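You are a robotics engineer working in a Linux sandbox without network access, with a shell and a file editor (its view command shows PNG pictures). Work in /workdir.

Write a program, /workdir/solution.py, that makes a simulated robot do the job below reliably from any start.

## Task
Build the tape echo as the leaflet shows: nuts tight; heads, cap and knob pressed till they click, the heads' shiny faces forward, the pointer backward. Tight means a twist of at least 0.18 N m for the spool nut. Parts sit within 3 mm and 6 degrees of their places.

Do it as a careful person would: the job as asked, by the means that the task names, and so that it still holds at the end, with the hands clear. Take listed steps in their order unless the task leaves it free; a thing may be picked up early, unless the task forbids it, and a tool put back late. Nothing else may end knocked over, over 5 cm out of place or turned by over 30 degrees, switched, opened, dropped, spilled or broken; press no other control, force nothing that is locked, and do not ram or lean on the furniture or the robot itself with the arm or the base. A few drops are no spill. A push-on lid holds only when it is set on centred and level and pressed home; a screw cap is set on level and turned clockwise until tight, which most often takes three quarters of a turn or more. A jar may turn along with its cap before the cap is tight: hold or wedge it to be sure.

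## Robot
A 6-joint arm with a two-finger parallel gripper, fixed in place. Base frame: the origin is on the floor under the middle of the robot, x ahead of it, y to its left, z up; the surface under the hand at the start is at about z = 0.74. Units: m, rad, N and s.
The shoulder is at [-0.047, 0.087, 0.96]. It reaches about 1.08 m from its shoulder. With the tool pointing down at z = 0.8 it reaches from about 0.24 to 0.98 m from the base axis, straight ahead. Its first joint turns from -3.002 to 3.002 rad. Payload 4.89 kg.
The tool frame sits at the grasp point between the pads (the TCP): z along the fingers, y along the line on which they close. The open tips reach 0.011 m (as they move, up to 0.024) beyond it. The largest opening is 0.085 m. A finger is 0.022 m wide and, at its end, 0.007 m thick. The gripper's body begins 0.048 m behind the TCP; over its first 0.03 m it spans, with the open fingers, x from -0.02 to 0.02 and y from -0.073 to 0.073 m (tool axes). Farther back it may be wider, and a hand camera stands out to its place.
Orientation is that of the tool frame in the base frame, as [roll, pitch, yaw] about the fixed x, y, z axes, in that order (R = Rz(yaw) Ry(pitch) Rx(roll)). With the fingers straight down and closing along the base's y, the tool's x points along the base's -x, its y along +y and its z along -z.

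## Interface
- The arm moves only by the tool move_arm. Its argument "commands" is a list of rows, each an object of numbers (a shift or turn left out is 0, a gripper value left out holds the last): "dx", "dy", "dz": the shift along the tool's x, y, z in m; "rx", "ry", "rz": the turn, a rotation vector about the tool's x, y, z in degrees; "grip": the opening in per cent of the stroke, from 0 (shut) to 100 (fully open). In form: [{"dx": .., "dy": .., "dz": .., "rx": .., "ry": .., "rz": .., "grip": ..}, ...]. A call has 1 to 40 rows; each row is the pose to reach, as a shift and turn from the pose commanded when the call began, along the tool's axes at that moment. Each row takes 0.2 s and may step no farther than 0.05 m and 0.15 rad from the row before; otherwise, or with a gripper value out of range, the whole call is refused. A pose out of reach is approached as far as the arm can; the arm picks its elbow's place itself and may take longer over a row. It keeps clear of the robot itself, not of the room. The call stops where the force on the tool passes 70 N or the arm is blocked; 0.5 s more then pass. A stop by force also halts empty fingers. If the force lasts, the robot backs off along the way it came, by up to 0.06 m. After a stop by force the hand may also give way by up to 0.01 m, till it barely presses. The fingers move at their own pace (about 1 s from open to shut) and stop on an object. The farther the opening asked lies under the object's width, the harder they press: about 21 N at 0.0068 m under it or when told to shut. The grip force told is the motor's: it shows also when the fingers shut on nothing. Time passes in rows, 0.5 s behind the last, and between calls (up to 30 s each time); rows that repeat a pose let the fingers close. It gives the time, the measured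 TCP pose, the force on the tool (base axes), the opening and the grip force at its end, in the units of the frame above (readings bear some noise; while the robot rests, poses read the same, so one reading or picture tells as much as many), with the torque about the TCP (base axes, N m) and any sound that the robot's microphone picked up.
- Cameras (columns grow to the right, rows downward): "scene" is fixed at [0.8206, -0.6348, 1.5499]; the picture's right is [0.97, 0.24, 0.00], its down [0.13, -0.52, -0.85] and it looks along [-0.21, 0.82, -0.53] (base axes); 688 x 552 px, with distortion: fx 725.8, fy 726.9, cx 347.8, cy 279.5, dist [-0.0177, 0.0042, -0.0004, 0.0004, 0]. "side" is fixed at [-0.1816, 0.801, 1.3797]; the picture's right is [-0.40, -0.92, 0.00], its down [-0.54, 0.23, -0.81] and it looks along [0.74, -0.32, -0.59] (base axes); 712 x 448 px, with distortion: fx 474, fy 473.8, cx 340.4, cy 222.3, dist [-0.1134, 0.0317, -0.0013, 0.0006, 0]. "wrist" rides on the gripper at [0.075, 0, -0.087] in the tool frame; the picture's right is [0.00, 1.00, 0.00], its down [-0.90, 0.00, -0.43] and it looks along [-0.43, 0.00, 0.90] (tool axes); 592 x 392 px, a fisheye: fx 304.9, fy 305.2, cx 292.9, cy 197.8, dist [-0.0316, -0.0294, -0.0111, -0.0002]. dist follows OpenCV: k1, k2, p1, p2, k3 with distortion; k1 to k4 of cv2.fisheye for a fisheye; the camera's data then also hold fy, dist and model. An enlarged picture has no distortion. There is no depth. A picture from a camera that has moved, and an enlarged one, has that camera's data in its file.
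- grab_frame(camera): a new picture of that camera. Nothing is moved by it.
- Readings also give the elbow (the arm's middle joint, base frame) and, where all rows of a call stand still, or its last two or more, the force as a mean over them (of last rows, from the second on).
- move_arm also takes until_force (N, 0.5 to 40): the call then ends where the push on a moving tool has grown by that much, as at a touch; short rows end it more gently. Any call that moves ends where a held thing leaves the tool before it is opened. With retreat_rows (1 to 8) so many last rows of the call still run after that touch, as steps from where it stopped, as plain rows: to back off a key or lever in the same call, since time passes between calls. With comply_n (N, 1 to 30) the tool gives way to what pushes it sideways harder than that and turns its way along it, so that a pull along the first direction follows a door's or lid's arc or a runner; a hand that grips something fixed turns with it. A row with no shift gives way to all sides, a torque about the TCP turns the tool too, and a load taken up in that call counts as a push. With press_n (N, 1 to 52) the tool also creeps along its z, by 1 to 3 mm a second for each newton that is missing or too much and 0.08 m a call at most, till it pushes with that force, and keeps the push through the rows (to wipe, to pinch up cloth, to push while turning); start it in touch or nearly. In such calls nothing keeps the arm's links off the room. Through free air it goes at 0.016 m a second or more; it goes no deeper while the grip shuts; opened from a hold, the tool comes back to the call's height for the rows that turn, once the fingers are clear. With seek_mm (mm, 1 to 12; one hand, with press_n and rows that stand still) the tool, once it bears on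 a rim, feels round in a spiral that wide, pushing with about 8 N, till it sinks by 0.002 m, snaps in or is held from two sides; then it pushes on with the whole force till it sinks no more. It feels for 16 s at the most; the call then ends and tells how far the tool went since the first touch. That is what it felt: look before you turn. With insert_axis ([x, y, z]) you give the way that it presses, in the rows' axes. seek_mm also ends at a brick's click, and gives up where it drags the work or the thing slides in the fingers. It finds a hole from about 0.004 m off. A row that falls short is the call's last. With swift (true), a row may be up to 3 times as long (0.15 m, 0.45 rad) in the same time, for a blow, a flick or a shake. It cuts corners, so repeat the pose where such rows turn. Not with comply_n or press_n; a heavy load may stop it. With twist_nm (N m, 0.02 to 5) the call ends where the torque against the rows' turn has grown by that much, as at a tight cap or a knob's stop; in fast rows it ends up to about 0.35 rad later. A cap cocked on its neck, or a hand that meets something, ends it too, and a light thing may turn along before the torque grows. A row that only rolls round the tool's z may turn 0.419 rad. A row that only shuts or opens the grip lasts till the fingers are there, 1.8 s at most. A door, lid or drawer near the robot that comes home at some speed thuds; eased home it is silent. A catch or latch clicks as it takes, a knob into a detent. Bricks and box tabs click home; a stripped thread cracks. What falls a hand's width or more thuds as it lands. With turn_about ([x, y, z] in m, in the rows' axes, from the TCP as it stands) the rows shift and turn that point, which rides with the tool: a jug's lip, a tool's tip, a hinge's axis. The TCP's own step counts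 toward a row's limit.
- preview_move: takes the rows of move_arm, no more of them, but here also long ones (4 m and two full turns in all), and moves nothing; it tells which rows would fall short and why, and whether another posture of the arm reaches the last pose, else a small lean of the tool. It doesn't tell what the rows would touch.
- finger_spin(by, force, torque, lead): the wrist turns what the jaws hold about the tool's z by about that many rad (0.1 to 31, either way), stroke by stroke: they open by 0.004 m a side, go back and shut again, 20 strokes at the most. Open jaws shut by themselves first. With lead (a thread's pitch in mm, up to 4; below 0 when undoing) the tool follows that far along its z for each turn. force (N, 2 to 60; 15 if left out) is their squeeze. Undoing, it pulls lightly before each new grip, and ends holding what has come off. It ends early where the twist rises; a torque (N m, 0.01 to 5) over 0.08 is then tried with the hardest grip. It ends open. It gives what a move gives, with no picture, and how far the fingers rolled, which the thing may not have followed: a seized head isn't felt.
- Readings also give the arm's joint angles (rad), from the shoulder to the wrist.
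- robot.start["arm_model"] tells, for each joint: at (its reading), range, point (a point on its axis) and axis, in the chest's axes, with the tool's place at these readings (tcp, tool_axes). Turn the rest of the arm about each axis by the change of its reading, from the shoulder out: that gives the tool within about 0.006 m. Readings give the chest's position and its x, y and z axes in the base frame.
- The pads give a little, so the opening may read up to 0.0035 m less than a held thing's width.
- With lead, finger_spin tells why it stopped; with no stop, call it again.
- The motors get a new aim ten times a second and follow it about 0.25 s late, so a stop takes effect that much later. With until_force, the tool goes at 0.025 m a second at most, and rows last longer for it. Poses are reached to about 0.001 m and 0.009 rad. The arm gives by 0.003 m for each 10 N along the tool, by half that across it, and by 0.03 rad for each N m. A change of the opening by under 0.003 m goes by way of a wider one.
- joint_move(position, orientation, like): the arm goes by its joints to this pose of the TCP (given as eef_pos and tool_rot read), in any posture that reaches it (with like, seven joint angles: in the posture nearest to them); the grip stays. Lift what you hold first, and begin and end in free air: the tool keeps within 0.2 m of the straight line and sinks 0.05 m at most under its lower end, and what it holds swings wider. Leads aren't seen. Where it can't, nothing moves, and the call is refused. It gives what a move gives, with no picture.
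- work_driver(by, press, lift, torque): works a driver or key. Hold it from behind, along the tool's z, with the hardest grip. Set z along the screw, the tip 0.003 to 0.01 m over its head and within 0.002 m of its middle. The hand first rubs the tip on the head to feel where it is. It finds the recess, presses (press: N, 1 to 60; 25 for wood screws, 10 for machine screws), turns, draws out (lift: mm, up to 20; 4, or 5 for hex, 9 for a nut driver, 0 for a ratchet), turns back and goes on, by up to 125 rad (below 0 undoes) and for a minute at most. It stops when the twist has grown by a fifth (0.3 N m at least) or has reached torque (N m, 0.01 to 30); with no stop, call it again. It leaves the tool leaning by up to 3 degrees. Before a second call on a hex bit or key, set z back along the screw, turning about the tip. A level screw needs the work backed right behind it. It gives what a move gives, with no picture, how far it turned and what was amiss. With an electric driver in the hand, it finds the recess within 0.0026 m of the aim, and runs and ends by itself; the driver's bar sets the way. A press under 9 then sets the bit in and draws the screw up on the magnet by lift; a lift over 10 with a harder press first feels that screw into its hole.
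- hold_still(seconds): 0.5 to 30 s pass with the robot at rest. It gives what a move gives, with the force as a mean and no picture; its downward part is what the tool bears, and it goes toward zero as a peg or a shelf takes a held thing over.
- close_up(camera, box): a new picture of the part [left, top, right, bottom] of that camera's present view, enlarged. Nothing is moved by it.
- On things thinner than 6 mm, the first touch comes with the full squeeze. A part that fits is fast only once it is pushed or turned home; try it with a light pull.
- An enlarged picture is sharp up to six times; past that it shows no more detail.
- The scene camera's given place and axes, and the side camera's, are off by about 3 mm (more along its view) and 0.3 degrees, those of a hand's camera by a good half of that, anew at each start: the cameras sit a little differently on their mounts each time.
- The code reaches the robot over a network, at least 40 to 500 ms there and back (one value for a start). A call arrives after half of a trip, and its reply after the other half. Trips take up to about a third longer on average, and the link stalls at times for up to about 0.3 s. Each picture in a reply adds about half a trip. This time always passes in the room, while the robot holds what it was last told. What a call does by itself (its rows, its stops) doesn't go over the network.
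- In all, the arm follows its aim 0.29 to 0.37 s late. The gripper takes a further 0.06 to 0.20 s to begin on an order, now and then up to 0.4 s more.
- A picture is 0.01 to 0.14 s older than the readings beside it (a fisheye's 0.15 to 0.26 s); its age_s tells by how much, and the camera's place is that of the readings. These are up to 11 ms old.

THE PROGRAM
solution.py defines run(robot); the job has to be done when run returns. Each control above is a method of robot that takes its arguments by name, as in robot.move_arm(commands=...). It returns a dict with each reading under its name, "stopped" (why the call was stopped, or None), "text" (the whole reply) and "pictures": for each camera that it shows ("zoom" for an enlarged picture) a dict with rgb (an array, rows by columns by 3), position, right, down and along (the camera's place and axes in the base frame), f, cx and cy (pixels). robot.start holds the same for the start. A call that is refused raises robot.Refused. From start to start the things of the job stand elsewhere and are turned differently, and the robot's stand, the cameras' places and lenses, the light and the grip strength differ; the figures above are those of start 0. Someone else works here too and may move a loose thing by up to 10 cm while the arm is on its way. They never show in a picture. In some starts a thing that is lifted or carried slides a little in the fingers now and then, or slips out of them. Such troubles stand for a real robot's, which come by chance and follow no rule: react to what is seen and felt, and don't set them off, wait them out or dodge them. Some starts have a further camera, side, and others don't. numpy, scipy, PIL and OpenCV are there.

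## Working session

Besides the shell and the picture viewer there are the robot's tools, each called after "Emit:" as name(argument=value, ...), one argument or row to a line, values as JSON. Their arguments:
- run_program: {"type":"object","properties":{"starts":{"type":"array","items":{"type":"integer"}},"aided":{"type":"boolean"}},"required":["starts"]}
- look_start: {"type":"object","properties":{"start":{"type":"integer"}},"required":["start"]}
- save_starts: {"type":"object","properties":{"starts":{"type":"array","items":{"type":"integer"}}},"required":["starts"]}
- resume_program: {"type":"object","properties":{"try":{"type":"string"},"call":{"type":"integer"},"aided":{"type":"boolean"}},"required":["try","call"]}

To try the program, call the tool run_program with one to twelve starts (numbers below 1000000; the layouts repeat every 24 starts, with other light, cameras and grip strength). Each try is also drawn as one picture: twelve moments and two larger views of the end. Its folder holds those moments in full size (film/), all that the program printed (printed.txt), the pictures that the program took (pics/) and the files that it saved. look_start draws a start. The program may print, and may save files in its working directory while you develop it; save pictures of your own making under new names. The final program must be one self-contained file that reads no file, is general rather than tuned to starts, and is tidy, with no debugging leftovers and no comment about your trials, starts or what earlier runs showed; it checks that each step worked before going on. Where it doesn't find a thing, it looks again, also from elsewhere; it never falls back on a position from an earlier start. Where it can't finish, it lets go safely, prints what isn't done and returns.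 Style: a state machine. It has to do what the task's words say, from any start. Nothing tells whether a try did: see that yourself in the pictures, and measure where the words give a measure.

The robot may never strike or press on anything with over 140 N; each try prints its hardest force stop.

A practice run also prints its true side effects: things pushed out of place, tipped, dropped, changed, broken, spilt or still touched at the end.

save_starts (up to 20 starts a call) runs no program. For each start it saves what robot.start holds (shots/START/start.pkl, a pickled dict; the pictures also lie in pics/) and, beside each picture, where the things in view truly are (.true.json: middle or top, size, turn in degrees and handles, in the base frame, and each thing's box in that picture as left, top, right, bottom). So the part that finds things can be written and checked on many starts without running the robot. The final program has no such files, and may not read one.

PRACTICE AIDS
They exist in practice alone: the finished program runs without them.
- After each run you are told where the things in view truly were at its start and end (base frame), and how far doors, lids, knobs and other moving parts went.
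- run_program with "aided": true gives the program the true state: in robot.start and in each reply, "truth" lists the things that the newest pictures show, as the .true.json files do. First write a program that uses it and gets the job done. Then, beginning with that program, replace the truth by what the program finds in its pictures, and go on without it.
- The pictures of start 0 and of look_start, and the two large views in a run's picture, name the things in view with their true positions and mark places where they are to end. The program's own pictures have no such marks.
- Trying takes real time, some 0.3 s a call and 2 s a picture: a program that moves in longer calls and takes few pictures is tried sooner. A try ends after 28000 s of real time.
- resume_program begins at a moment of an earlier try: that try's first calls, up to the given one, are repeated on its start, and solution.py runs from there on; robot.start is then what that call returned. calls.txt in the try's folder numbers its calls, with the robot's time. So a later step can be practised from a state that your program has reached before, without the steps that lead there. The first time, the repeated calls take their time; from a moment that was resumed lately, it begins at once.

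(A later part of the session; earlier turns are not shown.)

```bash
cd /workdir; cat src/45_search.py
```

```text
# ---------------------------------------------------------------- finding parts in pictures

REACHES = np.array([2.2, 1.5, 1.0, 0.7]) * MM
LEVEL, FREE = np.array([0, 0, 20, 200, 200, 0]), np.full(6, 0.3)
BELIEVED, SEEN = 0.33, 0.3
SEATED = 1.8 * MM
# By how many mm rounded edges make a part in the hand look farther away than it is.
LOOKS_FARTHER = {ERASE: 2.5, RECORD: 2.5, PLAY: 2.5, COVER: 3, CAP: 2.5, KNOB: 2}


class Part:
    """A part in some pose, weighed against views.

    `score` is the share of its edges and colours that they bear out; `weight`, which also grows with
    the length of these edges, decides between rival accounts of the same spot.
    """

    def __init__(self, kind, pose, views=(), lie=Lie.FLAT):
        self.kind, self.pose, self.lie, self.score, self.weight = kind, pose, lie, 0.0, 0.0
        if views:
            skin, matches, facing = pose(kind.skin), [], 0
            for view in views:
                seen = kind.faces(pose.local(view.camera.p))
                matches.extend(likeness(view.colours(skin), kind.palette[kind.paint])[seen & view.shows(skin)])
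                facing += seen.sum()
            distance = np.mean([norm(view.camera.p - pose.p) for view in views])
            slack, slant = 0.2 * MM + 0.0015 * distance, kind.slant(pose.R, np.eye(3))
            share, length = support(kind.shape, pose, views, slack)
            if slant > 45 * DEG:  # any straight edge of the bench has the flanks of a lying part, but not its ends
                share *= min(1, 0.3 + np.mean([evenness(kind.shape, pose, view, slack) for view in views]))
            self.score = share * np.sum(matches) / np.sqrt((len(matches) + 1) * (facing + 1))
            self.weight = self.score * length ** 0.25 * (0.8 if lie is Lie.LODGED else 1 if slant < 2 * DEG else 0.93)

    def middle(self):
        return self.pose(self.kind.shape.middle)

    def covers(self, points, margin):
        return self.kind.shape.distance(self.pose.local(points)).min() < margin

    def overlaps(self, other):
        apart = norm(self.middle() - other.middle())
        return apart < self.kind.shape.radius + other.kind.shape.radius and (
            apart < 12 * MM or any(a.covers(b.pose(b.kind.hull), -2.5 * MM) for a, b in ((self, other), (other, self))))


def spots(view, deck):
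    """Places round the deck where the picture has edges in all directions, each as (strength, point)."""
    scale = view.scale(view.on_level(view.size / 2, deck.p[2] + BOARD_Z * MM))
    shrink = min(1.0, 1 / (MM * scale))
    tone = cv2.resize(view.tone, None, fx=shrink, fy=shrink, interpolation=cv2.INTER_AREA)
    dy, dx = np.gradient(cv2.GaussianBlur(tone, (0, 0), 0.7), axis=(0, 1))
    energy = dot(dx, dx) + dot(dy, dy) + 0.06 ** 2
    xx, xy, yy = (cv2.GaussianBlur(dot(a, b) / energy, (0, 0), 9) for a, b in ((dx, dx), (dx, dy), (dy, dy)))
    strength = (xx + yy) / 2 - np.hypot((xx - yy) / 2, xy)
    rows, columns = np.nonzero((strength == ndimage.maximum_filter(strength, 11)) & (strength > 0.045))
    pixels = (np.c_[columns, rows] + 0.5) / shrink
    points = view.on_level(pixels, deck.p[2] + (BOARD_Z + 4) * MM)
    over_deck = floor_under(deck, view.on_level(pixels, deck.p[2] + 10 * MM)) > deck.p[2] - MM
    good = on_bench(deck, points, 8 * MM) & view.shows(points, 8) & ~over_deck
    return list(zip((strength[rows, columns] * (1 - view.rim(points) ** 2 / 2))[good], points[good]))


def bumps(views, deck, point, size, known):
    """Places round a point where something unknown of about a size stands up, each as (strength, point).

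    Flat marks look the same from two sides; a body doesn't.
    """
    ticks = np.arange(-170, 171) * MM
    grid = point + np.stack(np.meshgrid(ticks, ticks, 0), -1)[:, :, 0]
    grid[..., 2] = floor_under(deck, grid)
    for shape, pose in views[0].screens + views[0].props:
        top = grid * (1, 1, 0) + pose(shape.corners)[:, 2].max() * UP
        on_top = (shape.distance(pose.local(top)) < MM) & (top[..., 2] > grid[..., 2])
        grid[on_top] = top[on_top]
    seen = np.ptp([ndimage.minimum_filter(grid[..., 2], 9), ndimage.maximum_filter(grid[..., 2], 9)], axis=0) < MM
    for view in views:
        seen &= view.shows(grid + MM * UP)
        for part in known:
            over, eye = part.pose.local(grid + 3.5 * MM * UP), part.pose.local(view.camera.p)
            seen &= ~part.kind.shape.blocks(over, eye, -3 * MM)
    change = (views[0].colours(grid) - views[1].colours(grid)) * seen[..., None]
    sheen = cv2.GaussianBlur(change, (0, 0), 12) / (cv2.GaussianBlur(seen * 1.0, (0, 0), 12)[..., None] + 1e-3)
    relief = ndimage.grey_opening(norm(change - sheen) * seen, 3)
    strength = cv2.GaussianBlur(relief ** 2 / (relief ** 2 + 0.25 ** 2), (0, 0), 0.6 * size / MM)
    peaks = (strength == ndimage.maximum_filter(strength, 11)) & (strength > 0.03) & on_bench(deck, grid, 0)
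    return sorted(zip(strength[peaks], grid[peaks] + 10 * MM * UP), key=lambda bump: -bump[0])


def match(kind, view, point, rotations):
    """Slides the kind's outline and colours over the picture round a point, for each of the rotations.

    Gives for each rotation its best weight and where the part's middle then seems to be.
    """
    cell, body, shift = kind.shape.radius / 14, 15, 13
    way = point - view.camera.p
    frame = swing(view.camera.R[:, 2], unit(way)) @ view.camera.R
    axes = frame[:, :2]
    size = 2 * (body + shift) + 1
    ticks = (np.arange(2 * size) + 0.5 - size) * cell / 2
    grid = point + np.stack(np.meshgrid(ticks, ticks), -1) @ axes.T
    tone, colours = (cv2.resize(image.astype(np.float32), (size, size), interpolation=cv2.INTER_AREA)
                     for image in (view.sample(view.tone, view.project(grid)), view.colours(grid)))
    dy, dx = np.gradient(cv2.GaussianBlur(tone, (0, 0), 0.6), axis=(0, 1))
    slopes = np.array([norm(dy * np.cos(a) - dx * np.sin(a)) for a in np.arange(8) * np.pi / 8])
    slopes = np.maximum(slopes - np.roll(slopes, 4, 0), 0)
    maps = np.concatenate([slopes / (slopes + 0.05), likeness(colours, kind.palette[:, None, None])])
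    maps = np.where(view.shows(grid[::2, ::2]), maps, 0.35).astype(np.float32)
    windows = sliding_window_view(maps, (2 * shift + 1,) * 2, (1, 2)).reshape(-1, (2 * shift + 1) ** 2)

    eyes = kind.shape.middle - way @ rotations
    turned = rotations.swapaxes(1, 2) @ frame

    def slide(points, layers, seen):
        x, y, z = np.moveaxis((points - kind.shape.middle) @ turned, -1, 0)
        columns, rows = np.clip(np.rint([x, y] / (cell + cell * z / norm(way))).astype(int) + body, 0, 2 * body)
        cells = (layers * (2 * body + 1) + rows) * (2 * body + 1) + columns
        template = sparse.csr_matrix((np.ones(seen.sum(), np.float32), (np.nonzero(seen)[0], cells[seen])),
                                     (len(rotations), len(windows)))
        return template @ windows / (seen.sum(1)[:, None] + 1)

    points, tangents, seen = kind.shape.outline(eyes)
    scores = slide(points, np.rint(heading(tangents @ turned) * 8 / np.pi).astype(int) % 8, seen)
    scores *= slide(kind.skin[::3], 8 + kind.paint[::3], kind.faces(eyes, 3))
    rows, columns = np.divmod(scores.argmax(1), 2 * shift + 1)
    return (scores.max(1) * (seen.sum(1) * kind.shape.step) ** 0.25,
            point + (np.c_[columns, rows] - shift) * cell @ axes.T)


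def footing(kind, deck, pose):
    """The points of a part nearest to the board and to the table, with the normals and the gaps there."""
    hull = deck.local(pose(kind.hull))
    points = [hull[[level.distance(hull).argmin()]] for level in LEVELS]
    return (deck(np.vstack(points)),
            np.vstack([level.normals(point) for level, point in zip(LEVELS, points)]) @ deck.R.T,
            np.hstack([level.distance(point) for level, point in zip(LEVELS, points)]))


def standing(kind, R, eye, through, deck, lie):
    """The poses in which a part, turned by R and seen with its middle in one direction, rests on something."""
    hull = (kind.hull - kind.shape.middle) @ R.T
    low = hull[:, 2].min()
    feet, poses = hull[hull[:, 2] < low + 2.5 * MM], []
    for level in deck.p[2] + np.array([0, BOARD_Z, TABLE_Z]) * MM:
        middle = eye + (through - eye) * (level - low - eye[2]) / (through - eye)[2]
        pose = Pose(middle - R @ kind.shape.middle, R)
        borne = feet[np.abs(floor_under(deck, middle + feet) - level) < MM]
        if not len(borne) or not on_bench(deck, middle + hull[::5], -2 * MM).all():
            continue
        if lie is Lie.LEANING:
            astride = R[2, 2] > 0.999 and len(borne) < len(feet) and not poses
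            fitting = astride or np.abs(footing(kind, deck, pose)[2]).max() < 7 * MM
        else:
            balanced = (borne @ np.transpose(circle(1, 0))).max(0).min() > -4 * MM
            fitting = balanced and BENCH.distance(deck.local(middle + hull)).min() > -5 * MM
        poses += [pose] if fitting else []
    return poses


def lodged(kind, R, views, through):
    """The pose of a part that is turned by about R, with its distance in the first view taken from the others."""
    pose = fit(kind.shape, Pose(through - R @ kind.shape.middle, R), views[:1], rough_reaches(kind).repeat(2), FREE)
    ray = unit(pose(kind.shape.middle) - views[0].camera.p)
    poses = [pose.moved(depth * MM * ray) for depth in range(-70, 71, 2)]
    poses = [pose for pose in poses if abs(views[0].gap(pose(kind.hull[::7]))) < 8 * MM]
    return sorted(poses, key=lambda pose: -Part(kind, pose, views[1:]).score)[:1]


def rough_reaches(kind):
    return np.sqrt(kind.shape.radius * MM) * np.array([0.9, 0.6])


def refit(kind, pose, views, deck, lie):
    """Fits a kind from a rough pose to the views that show it best; gives the outcome and its twin."""
    views = sorted(views, key=lambda view: view.rim(pose(kind.shape.middle)))[:5]
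    seen = np.array([view.shows(pose(kind.hull[::20])).mean() for view in views])
    views = [view for view, share in zip(views, seen) if share > max(0.4, 0.8 * seen.max())][:3]
    if not views:
        return []
    reaches = np.r_[rough_reaches(kind), REACHES]
    slowly = reaches.repeat((1, 2, 3, 2, 1, 1))
    if lie is Lie.LEANING:
        pose = fit(kind.shape, pose, views, slowly, FREE, contacts=functools.partial(footing, kind, deck))
        borne = np.abs(footing(kind, deck, pose)[2]).max() < 3 * MM
    elif lie is Lie.LODGED and len(views) > 1:
        pose = fit(kind.shape, pose, views, slowly, FREE)
        borne = -5.5 * MM < views[0].gap(pose(kind.hull)) < 3 * MM
    else:
        pose, borne = fit(kind.shape, pose, views, reaches, LEVEL), True
    return [Part(kind, pose @ way, views, lie) for way in (Pose(), kind.twin) if way and borne]


def accounts(kind, views, point, deck, lie):
    """Yields lists of fitted parts of a kind that may lie at a point in the first view, the likeliest first."""
    rotations = kind.rotations[lie]
    weights, middles = match(kind, views[0], point, rotations)
    weights *= np.where(rotations[:, 2, 2] > 0.999, 1, 0.85)
    least, left = max(0.15, 0.65 * weights.max()), 3 + (lie is not Lie.FLAT) if kind.round else 5
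    for best in np.argsort(-weights)[:100 if lie is not Lie.LODGED else None]:
        if weights[best] < least or not left:
            continue
        R, middle = rotations[best], middles[best]
        if lie is Lie.LODGED:
            poses = lodged(kind, R, views, middle)
        else:
            poses = standing(kind, R, views[0].camera.p, middle, deck, lie)
        if poses or lie is Lie.LODGED:
            left -= 1
            weights[kind.slant(rotations, R) < (14 if lie is Lie.LEANING else 35) * DEG] = 0
            yield [part for pose in poses for part in refit(kind, pose, views, deck, lie)]


def recognise(kinds, views, point, deck, enough, anyhow=False):
    """Accounts of what lies at a point in the first view, the best first.

    Unless a flat pose has `enough` of a score, leaning ones are tried at the board's edges. With `anyhow` and
    several views, all others are tried as long as none convinces.
    """
    ticks = np.arange(-12, 13) * MM
    colours = views[0].colours(point + np.stack(np.meshgrid(ticks, ticks, 0), -1)[:, :, 0])
    kinds = [kind for kind in kinds if (likeness(colours, kind.palette[0]) > 0.7).mean() > 0.08]
    around = floor_under(deck, point + np.array(circle(50, 0)) * MM) - deck.p[2]
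    at_edge = around.min() < (BOARD_Z - 1) * MM < around.max()
    found = []
    for lie, possible, needless in zip(Lie, (True, at_edge, anyhow and len(views) > 1), (1, enough, 0.62)):
        if not possible or any(part.score > needless for part in found):
            continue
        sources = [accounts(kind, views, point, deck, lie) for kind in kinds]
        firsts = [next(source, []) for source in sources]
        found += sum(firsts, [])
        least = 0.7 * max([0.2] + [part.weight for part in found])
        for source, first in zip(sources, firsts):
            if len(kinds) == 1 or any(part.weight > least for part in first):
                found += sum(source, [])
    return sorted(found, key=lambda part: -part.weight)


def find_parts(wanted, views, deck, known):
    """The parts of the wanted kinds (a list with repeats) round the deck, other than the known ones."""
    seeds = sorted(((strength, point, view) for view in views for strength, point in spots(view, deck)),
                   key=lambda seed: -seed[0])
    found, chosen, tried = [], [], []
    for _, point, view in seeds:
        sure = [part for part in chosen if part.score > 0.5]
        if len(sure) == len(wanted):
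            break
        ray = point + np.linspace(-0.03, 0.03, 13)[:, None] * unit(point - view.camera.p)
        explained = any(part.covers(ray, 2 * MM) for part in [*sure, *known])
        if explained or sum(norm(point - other) < 12 * MM for other in tried) > 1:
            continue
        tried.append(point)
        found += recognise(dict.fromkeys(wanted), [view] + [v for v in views if v is not view], point, deck, 0.55)
        chosen, left = [], list(wanted)
        for part in sorted(found, key=lambda part: -part.weight):
            if part.score > BELIEVED and part.kind in left and not any(map(part.overlaps, [*chosen, *known])):
                chosen.append(part)
                left.remove(part.kind)
    return chosen


def find_strays(kind, views, deck, point, known):
    """What may be a part of a kind that lies anywhere and anyhow in two views of a point, the likeliest first."""
    strays = {}
    for strength, place in bumps(views, deck, point, kind.shape.radius, known)[:5]:
        found = [part for order in (views, views[::-1]) for part in recognise([kind], order, place, deck, 0.7, True)
                 if part.score > 0.25 and not any(map(part.overlaps, [*known, *strays]))]
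        if found:
            strays[max(found, key=lambda part: part.weight)] = strength
    return sorted(strays, key=lambda part: -part.weight * strays[part] ** 0.5)


def in_hand(kind, tool, hold, view):
    """A held part as a view shows it; `hold` is where it lay in the tool's frame, before it may have slid.

    One picture tells the distance only roughly, so a small shift across the fingers counts by half.
    """
    pose = tool @ hold
    middle = pose(kind.shape.middle)
    ray = unit(middle - view.camera.p)
    stiff = np.array([0.1, 5, 0.1, 100, 3, 0.3 if kind is KNOB else 100])

    def settled(shift, pitch):
        R = turn(pitch * DEG * tool.R[:, 1]) @ pose.R
        start = Pose(middle + shift * MM - R @ kind.shape.middle, R)
        return Part(kind, fit(kind.shape, start, [view], np.r_[3 * MM, REACHES], stiff, tool.R), [view])

    kept = max((settled(depth * ray, 0) for depth in (0, 3)), key=lambda part: part.score)
    slid = max((settled(tool.R @ (x, 0, z), pitch) for x, z, pitch in
                itertools.product((-5, -1, 3), (-3, 1, 5, 9), (-14, 0, 14))), key=lambda part: part.score)
    best = slid if slid.score > 1.15 * kept.score else kept
    shift = (best.middle() - middle - LOOKS_FARTHER.get(kind, 1) * MM * ray) @ tool.R
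    shift -= np.clip(shift[0] / 2, -MM, MM) * (ray @ tool.R) / (ray @ tool.R[:, 0])
    best.pose = best.pose.moved(middle + tool.R @ (shift * (1, 0, 1)) - best.middle())
    return best


def on_post(seat, deck, views):
    """The seat's part as views show it on its post, at any height and either way up."""
    kind, home = seat.kind, deck @ seat.place
    upside_down = Pose(2 * kind.shape.middle * UP, FLIPPED) if seat.screws else None
    starts = [home.moved(rise * UP) @ way for rise in np.arange(0, seat.entry + 3 * MM, 3 * MM)
              for way in (Pose(), kind.twin, upside_down) if way]
    stiff = np.array([40, 40, 0.3, 60, 60, 0.3])
    return max((Part(kind, fit(kind.shape, start, views, np.r_[3 * MM, REACHES], stiff), views) for start in starts),
               key=lambda part: part.score)


def sits(part, home, slack):
    """Tells whether a part is seen to stand as in its home pose, at most `slack` higher."""
    return (part.score >= SEEN and abs((part.middle() - home(part.kind.shape.middle))[2]) < slack
            and part.kind.angle(part.pose.R, home.R) < 4 * DEG)
```

```bash
cd /workdir; cat src/50_arm.py src/60_world.py
```

```text
# ---------------------------------------------------------------- the arm and its hand

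FULL_OPENING = 0.085
CAMERA = Pose([0.075, 0, -0.087], turn([0, -25.43 * DEG, 0]) @ spin(90 * DEG))
GIVE = np.array([0.15, 0.15, 0.3]) * MM

# The hand as balls (x, y, z, radius) in mm: the body from the TCP, a finger from its pad's face and tip.
BODY_BALLS = [(0, 0, -85, 40), (0, -35, -85, 22), (0, 35, -85, 22), (0, 0, -125, 45), (0, 0, -165, 45),
              (0, 0, -205, 50), (85, 0, -98, 25), (58, 0, -115, 16),
              *((-46, y, z, 20) for y in (-8, 8) for z in (-88, -110))]
FINGER_BALLS = [*((x, y, z, 1) for x in (-10, -3.5, 3.5, 10) for y in (1, 6.5) for z in (-1, -8)),
                *((x, 1, z, 1) for x in (-10, 10) for z in (-16, -26, -36)),
                *((x, 9, z, 6) for x in (-3, 3) for z in (-10, -19, -28)),
                *((x, y, z, 11) for x in (-8, 8) for y, z in ((11, -44), (21, -52)))]


def tip_depth(gap):
    """How far the finger tips reach beyond the TCP at an opening."""
    return np.sqrt(0.0572 ** 2 - (gap / 2 - 0.0055) ** 2) - 0.0332


def hand_balls(gap, padding=0.0):
    """The hand's balls in the tool's frame; `padding` makes the fingers wider and thicker, not longer."""
    finger = np.array(FINGER_BALLS, float) * MM
    finger[:, 0] += padding * np.sign(finger[:, 0])
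    finger[:, 1] += padding * (finger[:, 1] > 2 * MM)
    finger += [0, gap / 2, tip_depth(gap), 0]
    knuckle = np.array([0, gap / 2 + 0.025, tip_depth(gap) - 0.051, 0.012])
    lever = np.array([0, 0.061, -0.063 - 0.28 * gap, 0.014])
    finger = np.vstack([finger, [knuckle + share * (lever - knuckle) for share in (0.35, 0.7, 1)]])
    return np.vstack([finger, finger * (1, -1, 1, 1), np.array(BODY_BALLS) * MM + [0, 0, 0, padding]])


def finger_shape(gap):
    """What the fingers hide from the hand's camera."""
    y, z = gap / 2 / MM, tip_depth(gap) / MM
    blocks = [(11.6, -0.2, 16, -40, 0.8), (21, -3, 45, -90, -35)]
    return Shape(boxes=[((-x, min(s * (y + a), s * (y + b)), z + c), (x, max(s * (y + a), s * (y + b)), z + d))
                        for x, a, b, c, d in blocks for s in (-1, 1)], edged=False)


def attitude(yaw, pitch):
    """Tool axes with the camera towards `yaw` and the fingers pitched away from the camera's side."""
    yaw, pitch = np.broadcast_arrays(yaw, pitch)
    return spin(yaw) @ turn(pitch[..., None] * [0, 1.0, 0]) @ np.diag([1.0, -1, -1])


def straight(start, end, step=0.04):
    """Poses on the straight way to the end, the end included."""
    twist = turn_of(start.R.T @ end.R)
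    count = int(max(norm(end.p - start.p) / step, norm(twist) / 0.14)) + 1
    return [Pose(start.p + (end.p - start.p) * t, start.R @ turn(twist * t))
            for t in np.arange(1, count + 1) / count]


class Kinematics:
    """Closed-form kinematics of the arm (elbow up), with lengths taken from the robot's own model."""

    def __init__(self, start):
        model = start["arm_model"]
        chest = Pose(start["chest position"], np.transpose(start["chest axes"]))
        points, axes = chest(model["point"]), np.array(model["axis"]) @ chest.R.T
        self.base = points[0]
        self.upper = norm(np.cross(points[3] - points[1], axes[1]))
        self.fore = norm(np.cross(points[4] - points[3], axes[1]))
        self.offset = (points[5] - points[0]) @ axes[1]
        self.wrist = abs((points[6] - points[5]) @ axes[5])
        self.hand = (chest(model["tcp"]) - points[5]) @ axes[6]
        self.limits = np.array(model["range"])[[0, 1, 3, 4, 5, 6]]

    def solve(self, p, R):
        """Joint angles (..., 6) for tool poses; NaN where a pose is out of reach."""
        x, z = R[..., 0], R[..., 2]
        w = p - self.hand * z - self.base
        with np.errstate(invalid="ignore", divide="ignore"):
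            pan = heading(w) - np.arcsin(self.offset / norm(w[..., :2]))
            out = np.stack([np.cos(pan), np.sin(pan), 0 * pan], -1)
            lean = np.arctan2(dot(z, out), -z[..., 2])
            a = dot(w, out) - self.wrist * np.cos(lean)
            b = w[..., 2] - self.wrist * np.sin(lean)
            elbow = np.arccos((a * a + b * b - self.upper ** 2 - self.fore ** 2) / (2 * self.upper * self.fore))
            lift = np.arctan2(a, b) - np.arctan2(self.fore * np.sin(elbow), self.upper + self.fore * np.cos(elbow))
            back = -(out * np.cos(lean)[..., None] + UP * np.sin(lean)[..., None])
            sway = np.arccos(dot(z, np.cross(UP, out)))
            roll = np.arctan2(dot(np.cross(back, x), z), dot(back, x))
        return np.stack([pan, lift, elbow, lift + elbow + lean, sway, roll], -1)

    def allows(self, q, bend=0.16):
        """Tells which joint angles keep off the joints' ends, the stretched elbow and the folded wrist."""
        return (((q > self.limits[:, 0] + 0.06) & (q < self.limits[:, 1] - 0.06)).all(-1) & (q[..., 2] > bend)
                & (q[..., 2] < 2.5) & (q[..., 3] < 3.0) & (np.abs(q[..., 4] - np.pi / 2) < 1.1))

    def chain(self, q):
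        """Tool position, tool axes and points along the forearm and wrist for joint angles (..., 6)."""
        pan, lift, elbow, pitch, sway, roll = (q[..., i, None] for i in range(6))
        out = np.concatenate([np.cos(pan), np.sin(pan), 0 * pan], -1)
        side = np.cross(UP, out)
        lean = pitch - lift - elbow
        back = -(out * np.cos(lean) + UP * np.sin(lean))
        z = (out * np.sin(lean) - UP * np.cos(lean)) * np.sin(sway) + side * np.cos(sway)
        x = back * np.cos(roll) + np.cross(z, back) * np.sin(roll)
        forearm = self.fore * (out * np.sin(lift + elbow) + UP * np.cos(lift + elbow))
        first = self.base + self.upper * (out * np.sin(lift) + UP * np.cos(lift)) + forearm
        second = first + self.offset * side
        last = second - self.wrist * back
        links = [first - share * forearm for share in (0, 0.25, 0.5)] + [(first + second) / 2, second, last]
        return last + self.hand * z, np.stack([x, np.cross(z, x), z], -1), np.stack(links, -2)

    def sweep(self, start, end):
        """Poses on the way by the joints to the end, the end included."""
        a, b = self.solve(start.p, start.R), self.solve(end.p, end.R)
        p, R, _ = self.chain(np.linspace(a, b, 201))
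        effort = np.maximum(norm(np.diff(p, axis=0)) / 0.045, norm(turn_of(R[1:] @ R[:-1].swapaxes(1, 2))) / 0.14)
        effort = np.r_[0, np.cumsum(effort + 1e-9)]
        shares = np.interp(np.linspace(0, effort[-1], int(effort[-1]) + 2), effort, np.linspace(0, 1, 201))
        p, R, _ = self.chain(a + shares[1:, None] * (b - a))
        return [Pose(*pose) for pose in zip(p, R)]


class Arm:
    """The robot's controls, with moves given as tool poses in the base frame."""

    def __init__(self, robot):
        self.robot = robot
        self.kinematics = Kinematics(robot.start)
        self.lens = robot.start["pictures"]["wrist"]
        self.heard = ""
        self._read(robot.start)
        self.aim, self.opening = self.pose, FULL_OPENING

    def _read(self, reply):
        self.pose = Pose(reply["eef_pos"], Rotation.from_euler("xyz", reply["tool_rot"]).as_matrix())
        self.force = np.array(reply.get("mean force", reply["ft_force"]), float)
        self.torque = np.array(reply["torque"], float)
        self.gap, self.squeeze, self.stopped = reply["finger_gap"], reply["gripper_force"], reply["stopped"]
        self.heard += str(reply.get("heard") or "")

    def joints(self):
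        return self.kinematics.solve(self.aim.p, self.aim.R)

    def follow(self, poses, opening=None, rest=0, **options):
        """Runs through the poses, rests for some rows and tells whether nothing stopped the tool.

        The fingers narrow before the way and widen after it.
        """
        old = self.opening
        new = old if opening is None else float(np.clip(opening, 0, FULL_OPENING))
        steps = [(self.aim, new)] * (new < old) + [(pose, min(old, new)) for pose in poses]
        steps += [([self.aim, *poses][-1], new)] * max(rest, new > old)
        for first in range(0, len(steps), 40):
            rows = []
            for pose, gap in steps[first:first + 40]:
                step = self.aim.inverse() @ pose
                values = np.round([*step.p, *turn_of(step.R) / DEG, gap / FULL_OPENING * 100], 6)
                rows.append(dict(zip(("dx", "dy", "dz", "rx", "ry", "rz", "grip"), map(float, values))))
            self._read(self.robot.move_arm(commands=rows, **options))
            self.opening = gap
            self._track(pose, "press_n" in options)
            if self.stopped:
                return False
        return True

    def _track(self, aim, crept=False):
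        """Keeps `aim`, the pose that the next rows start from, in step with what the robot did."""
        loaded = norm(self.force) > 3
        commanded = self.pose.p - loaded * self.pose.R @ (GIVE * (self.force @ self.pose.R))
        turned = norm(turn_of(aim.R.T @ self.pose.R)) > (0.05 if loaded else 0.012)
        shifted = self.stopped or crept or norm(commanded - aim.p) > 3 * MM
        self.aim = Pose(commanded if shifted else aim.p, self.pose.R if turned else aim.R)

    def move(self, goal, step=0.04, **options):
        return self.follow(straight(self.aim, goal, step), **options)

    def grip(self, opening):
        self.follow([], opening)

    def roll(self, angle, step=0.41, **options):
        """Turns the tool about its own axis and tells whether nothing stopped it."""
        count = int(abs(angle) / step) + 1
        rows = [{"rz": float(angle / DEG * (i + 1) / count)} for i in range(count)]
        self._read(self.robot.move_arm(commands=rows, **options))
        self._track(self.aim @ Pose(R=spin(angle)))
        return not self.stopped

    def press(self, force, **options):
        """Pushes with a force, then takes the load off again."""
        self.follow([], rest=8, press_n=force, **options)
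        self.relax()

    def relax(self):
        if norm(self.force) > 3:
            self.move(Pose(self.pose.p, self.aim.R))

    def settle(self, goal, slack):
        """Corrects the tool's place until it lies within the slack (for each base axis) of the goal."""
        for _ in range(3):
            miss = goal.p - self.pose.p
            if (np.abs(miss) <= slack).all():
                break
            self.aim = Pose(goal.p - 0.8 * miss, self.aim.R)
            self.move(goal)

    def close_up(self, point, radius):
        """An enlarged picture from the hand's camera of what lies within a radius of a point."""
        middle = (self.pose @ CAMERA).local(point)
        rim = middle + radius * np.array([(1, 0, 0), (0, 1, 0), (-1, 0, 0), (0, -1, 0)]) @ swing(UP, unit(middle)).T
        angle = np.arctan2(norm(rim[:, :2]), rim[:, 2])
        angle *= np.polyval([*self.lens["dist"][::-1], 1], angle ** 2)
        pixels = (self.lens["cx"], self.lens["cy"]) + self.lens["f"] * angle[:, None] * unit(rim[:, :2])
        size = np.array(self.lens["rgb"].shape[1::-1]) - 1
        low = np.clip(pixels.min(0), 0, size - 40)
        box = [int(value) for value in (*low, *np.clip(pixels.max(0), low + 40, size))]
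        return self.robot.close_up(camera="wrist", box=box)["pictures"]["zoom"]


# ---------------------------------------------------------------- room to move

FAR = 0.03
SIGHT = turn([0, -9 * DEG, 0]) @ UP
# The height of a way over the plate, and how far to the front it goes from its start and from its goal.
DETOURS = [(-1, 0, 0), (0.07, 0, 0), (0.1, 0, 0), (0.14, 0, 0), (0.14, 0.06, 0.06), (0.14, 0.15, 0), (0.14, 0, 0.15),
           (0.2, 0.12, 0.12), (0.25, 0.25, 0.25)]


class World:
    """The deck's place and the things on the bench; finds ways for the arm that touch none of them."""

    def __init__(self, kinematics, deck):
        self.kinematics = kinematics
        self.deck = deck
        self.loose, self.fitted = [], []

    def at(self, x, y, z):
        """A point given in mm in the deck's frame."""
        return self.deck(np.array([x, y, z]) * MM)

    def fixtures(self):
        return [(BENCH, self.deck), (POSTS, self.deck), (LEAFLET, self.deck @ LEAFLET_FOOT), (ROOM, self.deck)]

    def bodies(self, without=None):
        return self.fixtures() + [(part.kind.shape, part.pose) for part in self.loose + self.fitted
                                  if part is not without]

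    def room(self, centres, radii, without=None):
        """The least gap between balls (..., balls, 3) and the things around, up to FAR."""
        points, radii = centres.reshape(-1, 3), np.broadcast_to(radii, centres.shape[:-1]).ravel()
        lows, highs = points.T - radii - FAR, points.T + radii + FAR
        gaps = np.full(len(points), FAR)
        for shape, pose in self.bodies(without):
            corners = pose(shape.corners)
            low, high = corners.min(0), corners.max(0)
            near = np.flatnonzero((lows[2] < high[2]) & (lows[0] < high[0]) & (highs[0] > low[0])
                                  & (lows[1] < high[1]) & (highs[1] > low[1]))
            if len(near):
                gaps[near] = np.minimum(gaps[near], shape.distance(pose.local(points[near])) - radii[near])
        return gaps.reshape(centres.shape[:-1]).min(-1)

    def clearance(self, p, R, balls, without=None):
        """The room left by the arm and the hand's balls at many tool poses; -1 where out of reach."""
        q = self.kinematics.solve(p, R)
        reached = self.kinematics.allows(q)
        result = np.full(len(p), -1.0)
        centres = p[reached, None] + balls[:, :3] @ R[reached].swapaxes(1, 2)
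        result[reached] = np.minimum(self.room(centres, balls[:, 3], without),
                                     self.room(self.kinematics.chain(q[reached])[2], 0.07))
        return result

    def raised(self, pose, height, forward):
        """The pose lifted to a height over the plate, taken to the front and drawn in until it is in reach."""
        p = pose.p + UP * max(0.0, self.deck.p[2] + height - pose.p[2]) - forward * self.deck.R[:, 1]
        home = unit((self.kinematics.base - p) * (1, 1, 0))
        for pull in np.arange(0, 0.4, 0.015):
            if self.kinematics.allows(self.kinematics.solve(p + pull * home, pose.R), 0.22):
                return Pose(p + pull * home, pose.R)
        return pose

    def route(self, start, goal, balls, without=None):
        """Poses that lead clear of everything from the start to the goal, or None."""
        for height, leaving, coming in DETOURS:
            first, second = self.raised(start, height, leaving), self.raised(goal, height, coming)
            if not np.isfinite([self.kinematics.solve(end.p, end.R) for end in (first, second)]).all():
                continue
            way = self.kinematics.sweep(first, second)
            if norm(first.p - start.p) > MM:
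                way = straight(start, first, 0.03) + [first] + way
            if norm(second.p - goal.p) > MM:
                way = way + [second] + straight(second, goal, 0.03)
            fine = [start] + [pose for a, b in zip([start] + way, way) for pose in straight(a, b, 0.012)]
            p, R = np.array([pose.p for pose in fine]), np.array([pose.R for pose in fine])
            room = self.clearance(p, R, balls, without)
            wanted = np.minimum(room[0] + 0.25 * norm(p - p[0]), room[-1] + 0.25 * norm(p - p[-1]))
            if room[-1] > 0 and (room >= np.minimum(wanted, 0.014) - MM).all():
                return way
        return None

    def viewpoints(self, point, distance, side, q, balls):
        """Tool poses from which the hand's camera sees a point from about that side, the best first."""
        pitches = np.array([-23, -9, 5, 18, 32, 45]) * DEG
        R = attitude(np.arange(0, 360, 15)[:, None] * DEG, pitches).reshape(-1, 3, 3)
        eyes = point - distance * R @ SIGHT
        p = eyes - R @ CAMERA.p
        good = self.clearance(p, R, balls) > 0.02
        for shape, pose in self.fixtures()[::2]:
            good &= ~shape.blocks(pose.local(point + 0 * eyes + 0.01 * UP), pose.local(eyes))
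        cost = 5 * norm(unit(eyes - point) - unit(side)) + 0.4 * np.abs(self.kinematics.solve(p, R) - q).max(-1)
        return [Pose(p[i], R[i]) for i in np.argsort(cost) if good[i]]
```

```bash
cd /workdir; cat src/65_grasps.py
```

```text
# ---------------------------------------------------------------- choosing grasps

STANDOFF = 0.05
PAD = 11 * MM
FLOPS = np.arange(0, 56, 5) * DEG

# Ways of fitting the hand in, the roomiest first: (gap at each finger, padding, least room), in mm.
ROOMY, SNUG, TIGHT, GRAZING = np.array([(6, 3, 3), (4, 1, 2.5), (2.5, 0, 1.5), (2.5, 0, 0.3)]) * MM


class Grasp:
    """A tool pose on a part. A `direct` grasp takes it to its seat, any other to a place for a new grasp.

    The fingers should stop at `width` or a little under it; a part that is taken `askew` may turn between them.
    """

    def __init__(self, tool, part, width, opening, direct, askew):
        self.tool, self.width, self.opening, self.direct = tool, width, opening, direct
        self.narrowest = width / 2 if askew else width - 3.5 * MM
        self.hold = tool.inverse() @ part.pose


def backed(pose, distance=STANDOFF):
    return pose.moved(-distance * pose.R[:, 2])


def pinches(part, askew):
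    """Yields the ways of closing on a part: tool axes, middle and (x, half width, z) of the points of touch.

    They meet its faces squarely, a long part also near its ends, or with `askew` take it in any level direction.
    """
    shape = part.kind.shape
    if askew:
        for axes in part.pose.R.T @ spin(np.arange(0, 360, 15) * DEG) @ FLIPPED:
            x, y, z = ((part.kind.hull[::3] - shape.middle) @ axes).T
            half = np.ceil(np.abs(y) / MM) * MM
            if half.max() < 0.035:
                yield axes, shape.middle, np.c_[x, half, z][half > 0.7 * half.max()]
    elif len(shape.cylinders):
        touch = np.array([(0, r, shape.middle[2] - z) for r, low, high, _, _ in shape.cylinders
                          for z in np.linspace(low, high, int((high - low) / MM) + 1)])
        for angle in np.arange(0, 360, 10) * DEG:
            yield spin(angle) @ FLIPPED, shape.middle, touch
    else:
        low, high = shape.boxes[0]
        for axes in [*spin(np.arange(4) * 90 * DEG) @ FLIPPED, turn([90 * DEG, 0, 0]), turn([-90 * DEG, 0, 0])]:
            x, y, z = np.abs((high - low) / 2 @ axes)
            touch = np.array(list(itertools.product(np.arange(MM - x, x, 2 * MM), [y], np.arange(MM - z, z, 2 * MM))))
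            for shift in (0, -0.035, 0.035)[:3 if high[0] > 0.04 else 1] if y < 0.035 else ():
                yield axes, (low + high) / 2 + (shift, 0, 0), touch - shift * axes[0]


def candidates(part, askew):
    """All grasps from above that take a part well: tool places, tool axes, widths, widest widths and costs."""
    pitches = turn(np.arange(0, 360, 5)[:, None] * DEG * [0, 1, 0])
    across, along = [0, 3, -3, 6, -6, 10, -10, 20, -20], np.arange(-15, 6.1, 1.25)
    offsets = np.array(list(itertools.product(across, [0], along))) * MM
    found = []
    for axes, middle, touch in pinches(part, askew):
        R = part.pose.R @ axes @ pitches
        for i in np.flatnonzero((R[:, 2, 2] < -0.35) & (np.abs(R[:, 2, 1]) < 0.6)):
            x, half, z = np.moveaxis(touch @ pitches[i] + offsets[:, None], -1, 0)
            inside = np.minimum(PAD - np.abs(x), -z)
            width = 2 * np.where(inside > -1.2 * MM, half, 0).max(1)
            held = (np.clip(inside / (6 * MM), 0, 1) * (2 * half > width[:, None] - 1e-4)).sum(1)
            good = (held > 0) & ((inside > 2 * MM) & (2 * half > width[:, None] - 1e-4)).any(1)
            place = offsets[good] + tip_depth(width[good])[:, None] * UP
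            found.append((part.pose(middle) - place @ R[i].T, np.tile(R[i], (good.sum(), 1, 1)), width[good],
                          np.full(good.sum(), 2 * half.max()), held[good],
                          150 * np.abs(offsets[good, 0]) - 5 * offsets[good, 2] + 60 * abs(middle[0])))
    p, R, width, widest, held, off_middle = map(np.concatenate, zip(*found))
    lean = np.arccos(np.minimum(-R[:, 2, 2], 1))
    return p, R, width, widest, 1.5 * (1 - held / held.max()) + off_middle + lean / 3 + lean ** 2 / 2


def set_down_ways(part, p, R, width):
    """For grasps (p, R): the direction in the tool's frame to turn upward for setting the part down, and the
    angle through which it then still has to tip by itself (infinite where the hand would meet the table).

    A part that is upside down is first laid on its side; the long cover is turned right over by one end.
    """
    kind, axes = part.kind, part.pose.R.T @ R
    size = np.ptp(kind.shape.bounds, axis=0)
    by_halves = kind.slant(part.pose.R, np.eye(3)) > 125 * DEG and kind is not COVER
    if by_halves:
        aims = [unit(np.cross(axes[:, 2], [0, sign, 0])) for sign in (1, -1)]
    else:
        aims = [axes[:, 2] * same[2, 2] for same in kind.same]
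    balls = hand_balls(np.median(width), 2 * MM)
    hull = (part.pose(kind.shape.points[::3]) - p[:, None]) @ R
    ahead = hull[..., 2].min(1) > -20 * MM
    ups, flops = np.zeros_like(p), np.full(len(p), np.inf)
    for flop, aim in itertools.product(FLOPS[::-1], aims):
        way = unit(aim * aim[:, 2:] - UP)
        slender = size[2] * norm(dot(axes[:, :2], way[:, None]) / size[:2])
        up = np.cos(flop) * aim + np.sin(flop) * way
        good = ahead & (up[:, 2] < -0.3) & (flop < (16 * DEG if by_halves else 0.75 * np.arctan2(1, slender)))
        room = (up[good] @ balls[:, :3].T - balls[:, 3]).min(1) - dot(hull[good], up[good, None]).min(1)
        good[good] = room > 2.5 * MM
        ups[good], flops[good] = up[good], flop
    return ups, flops


def hand_room(world, p, R, width, opening, padding, without):
    """The least room for the hand at tool poses: shut, open, and on its way there along the fingers."""
    room = np.full(len(p), FAR)
    for gap, back in ((width, 0), (opening, 0), (opening, 0.3 * STANDOFF), (opening, STANDOFF)):
        rest = np.flatnonzero(room > 0)
        room[rest] = np.minimum(room[rest], world.clearance(p[rest] - back * R[rest, :, 2], R[rest],
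                                                            hand_balls(gap, padding), without))
    return room


def seatings(world, seat, part, hold, width, q):
    """Poses of a held part in its seat that leave room for the hand, the best first."""
    seated = world.deck @ seat.place
    poses = [Pose(seated(part.kind.shape.middle - R @ part.kind.shape.middle), seated.R @ R) for R in seat.turns]
    tools = [pose @ hold.inverse() for pose in poses]
    p, R = np.array([tool.p for tool in tools]), np.array([tool.R for tool in tools])
    shut = hand_room(world, p, R, width, width + 8 * MM, 0, part)
    room = hand_room(world, p, R, width, width + 8 * MM, 4 * MM, part) + shut
    joints = world.kinematics.solve(p, R)
    cost = 0.1 * np.abs(joints - q).max(-1) - 150 * np.minimum(room, 8 * MM) + np.maximum(np.abs(joints[:, 5]) - 2.7, 0)
    return [poses[i] for i in np.argsort(cost) if shut[i] > MM]


def resting_places(world, part, hold, width, q):
    """Tool poses that set a held part down on a free spot within easy reach, the best first."""
    tool = part.pose @ hold.inverse()
    (up,), (flop,) = set_down_ways(part, tool.p[None], tool.R[None], np.array([width]))
    up = up if np.isfinite(flop) else UP @ tool.R
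    spots = np.array([world.at(x, y, 0) for x in range(-420, 421, 30) for y in range(-260, 61, 20)])
    spots[:, 2] = floor_under(world.deck, spots)
    rings = spots[:, None] + np.array(circle(part.kind.shape.radius / MM + 30, 0)) * MM
    flat = (floor_under(world.deck, rings) == spots[:, 2:]).all(1) & (spots[:, 2] < world.deck.p[2])
    free = np.full(len(spots), 0.2)
    for other in world.loose:
        if other is not part:
            free = np.minimum(free, other.kind.shape.distance(other.pose.local(spots)) - part.kind.shape.radius)
    reach = norm((spots - world.kinematics.base)[:, :2])
    cost = norm(spots - part.pose.p) + 0.5 * norm(spots - world.deck.p) - 4 * np.minimum(free, 0.06)
    spots = spots[[i for i in np.argsort(cost) if flat[i] and free[i] > 0.025 and 0.36 < reach[i] < 0.85][:25]]
    R = spin(np.arange(0, 360, 20) * DEG) @ swing(up, UP)
    lowest = (hold(part.kind.hull) @ up).min()
    p = spots[:, None] - R @ (hold(part.kind.shape.middle) + (lowest - hold(part.kind.shape.middle) @ up) * up)
    rank = np.repeat(np.arange(len(spots)), len(R))
    p, R = p.reshape(-1, 3), np.tile(R, (len(spots), 1, 1))
    room = hand_room(world, p + 4 * MM * UP, R, width, width + 12 * MM, 2 * MM, part)
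    cost = 0.03 * rank + 0.2 * np.abs(world.kinematics.solve(p, R) - q).max(-1) - 100 * np.minimum(room, 6 * MM)
    return [Pose(p[i], R[i]) for i in np.argsort(cost) if room[i] > 0]


def grasps(world, part, seat, q, failed, askew):
    """Yields grasps for a part, the best first; with no seat, only those that set it down elsewhere.

    Grasps like the `failed` ones come late.
    """
    found = candidates(part, askew)
    rough = hand_balls(found[2].min())
    possible = world.clearance(*found[:2], rough[(rough[:, 3] > 0.03) | (rough[:, 2] > 0.018)][::2], part) > -MM
    if not possible.any():
        return
    p, R, width, widest, cost = (values[possible] for values in found)
    joints = world.kinematics.solve(p, R)
    cost += 0.08 * np.abs(joints - q).max(-1) + np.maximum(np.abs(joints[:, 5]) - 2.7, 0)
    for grasp in failed:
        cost += 1.5 * (np.abs(R[:, :, 1] @ grasp.tool.R[:, 1]) > 0.9) * (R[:, :, 2] @ grasp.tool.R[:, 2] > 0.97)
    eyes = p + R @ (CAMERA.p - STANDOFF * UP)
    for shape, pose in world.fixtures()[::2]:
        cost += 2 * shape.blocks(pose.local(part.middle() + 0 * eyes), pose.local(eyes))
    axes = part.pose.R.T @ R
    skew = np.arccos(np.clip((-axes[:, 2, 2, None] * part.kind.same[:, 2, 2]).max(1), -1, 1))
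    upright = part.kind.slant(part.pose.R, np.eye(3)) < 3 * DEG
    costs = {True: np.full(len(p), np.inf)}
    if seat and not askew and (upright or not (seat.clicks or seat.screws)):
        square = (np.abs(axes[:, 1, 1]) > 0.99) | bool(len(part.kind.shape.cylinders))
        costs[True] = np.where(square & (skew < (1 if seat.screws else 11) * DEG), cost + 6 * skew, np.inf)
    for direct, (gap, padding, least) in ((True, ROOMY), (True, SNUG), (False, ROOMY), (False, SNUG),
                                          (True, TIGHT), (False, TIGHT), (False, GRAZING)):
        if direct not in costs:
            costs[direct] = cost + (0 if askew else 4 * set_down_ways(part, p, R, width)[1])
        order = np.argsort(costs[direct])[:np.isfinite(costs[direct]).sum()]
        failures = 0
        for chunk in np.array_split(order, len(order) // 400 + 1):
            room = np.zeros(len(p))
            for shut, wide in set(zip(width[chunk], widest[chunk])):
                some = chunk[(width[chunk] == shut) & (widest[chunk] == wide)]
                room[some] = hand_room(world, p[some], R[some], shut, wide + 2 * gap, padding, part)
            for i in chunk[room[chunk] > least - 1e-5]:
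                grasp = Grasp(Pose(p[i], R[i]), part, width[i], widest[i] + 2 * gap, direct, askew)
                if (seatings(world, seat, part, grasp.hold, width[i], q) if direct else
                        resting_places(world, part, grasp.hold, width[i], q)):
                    yield grasp
                failures += 1
                if failures > 60:
                    break
            if failures > 60:
                break
```

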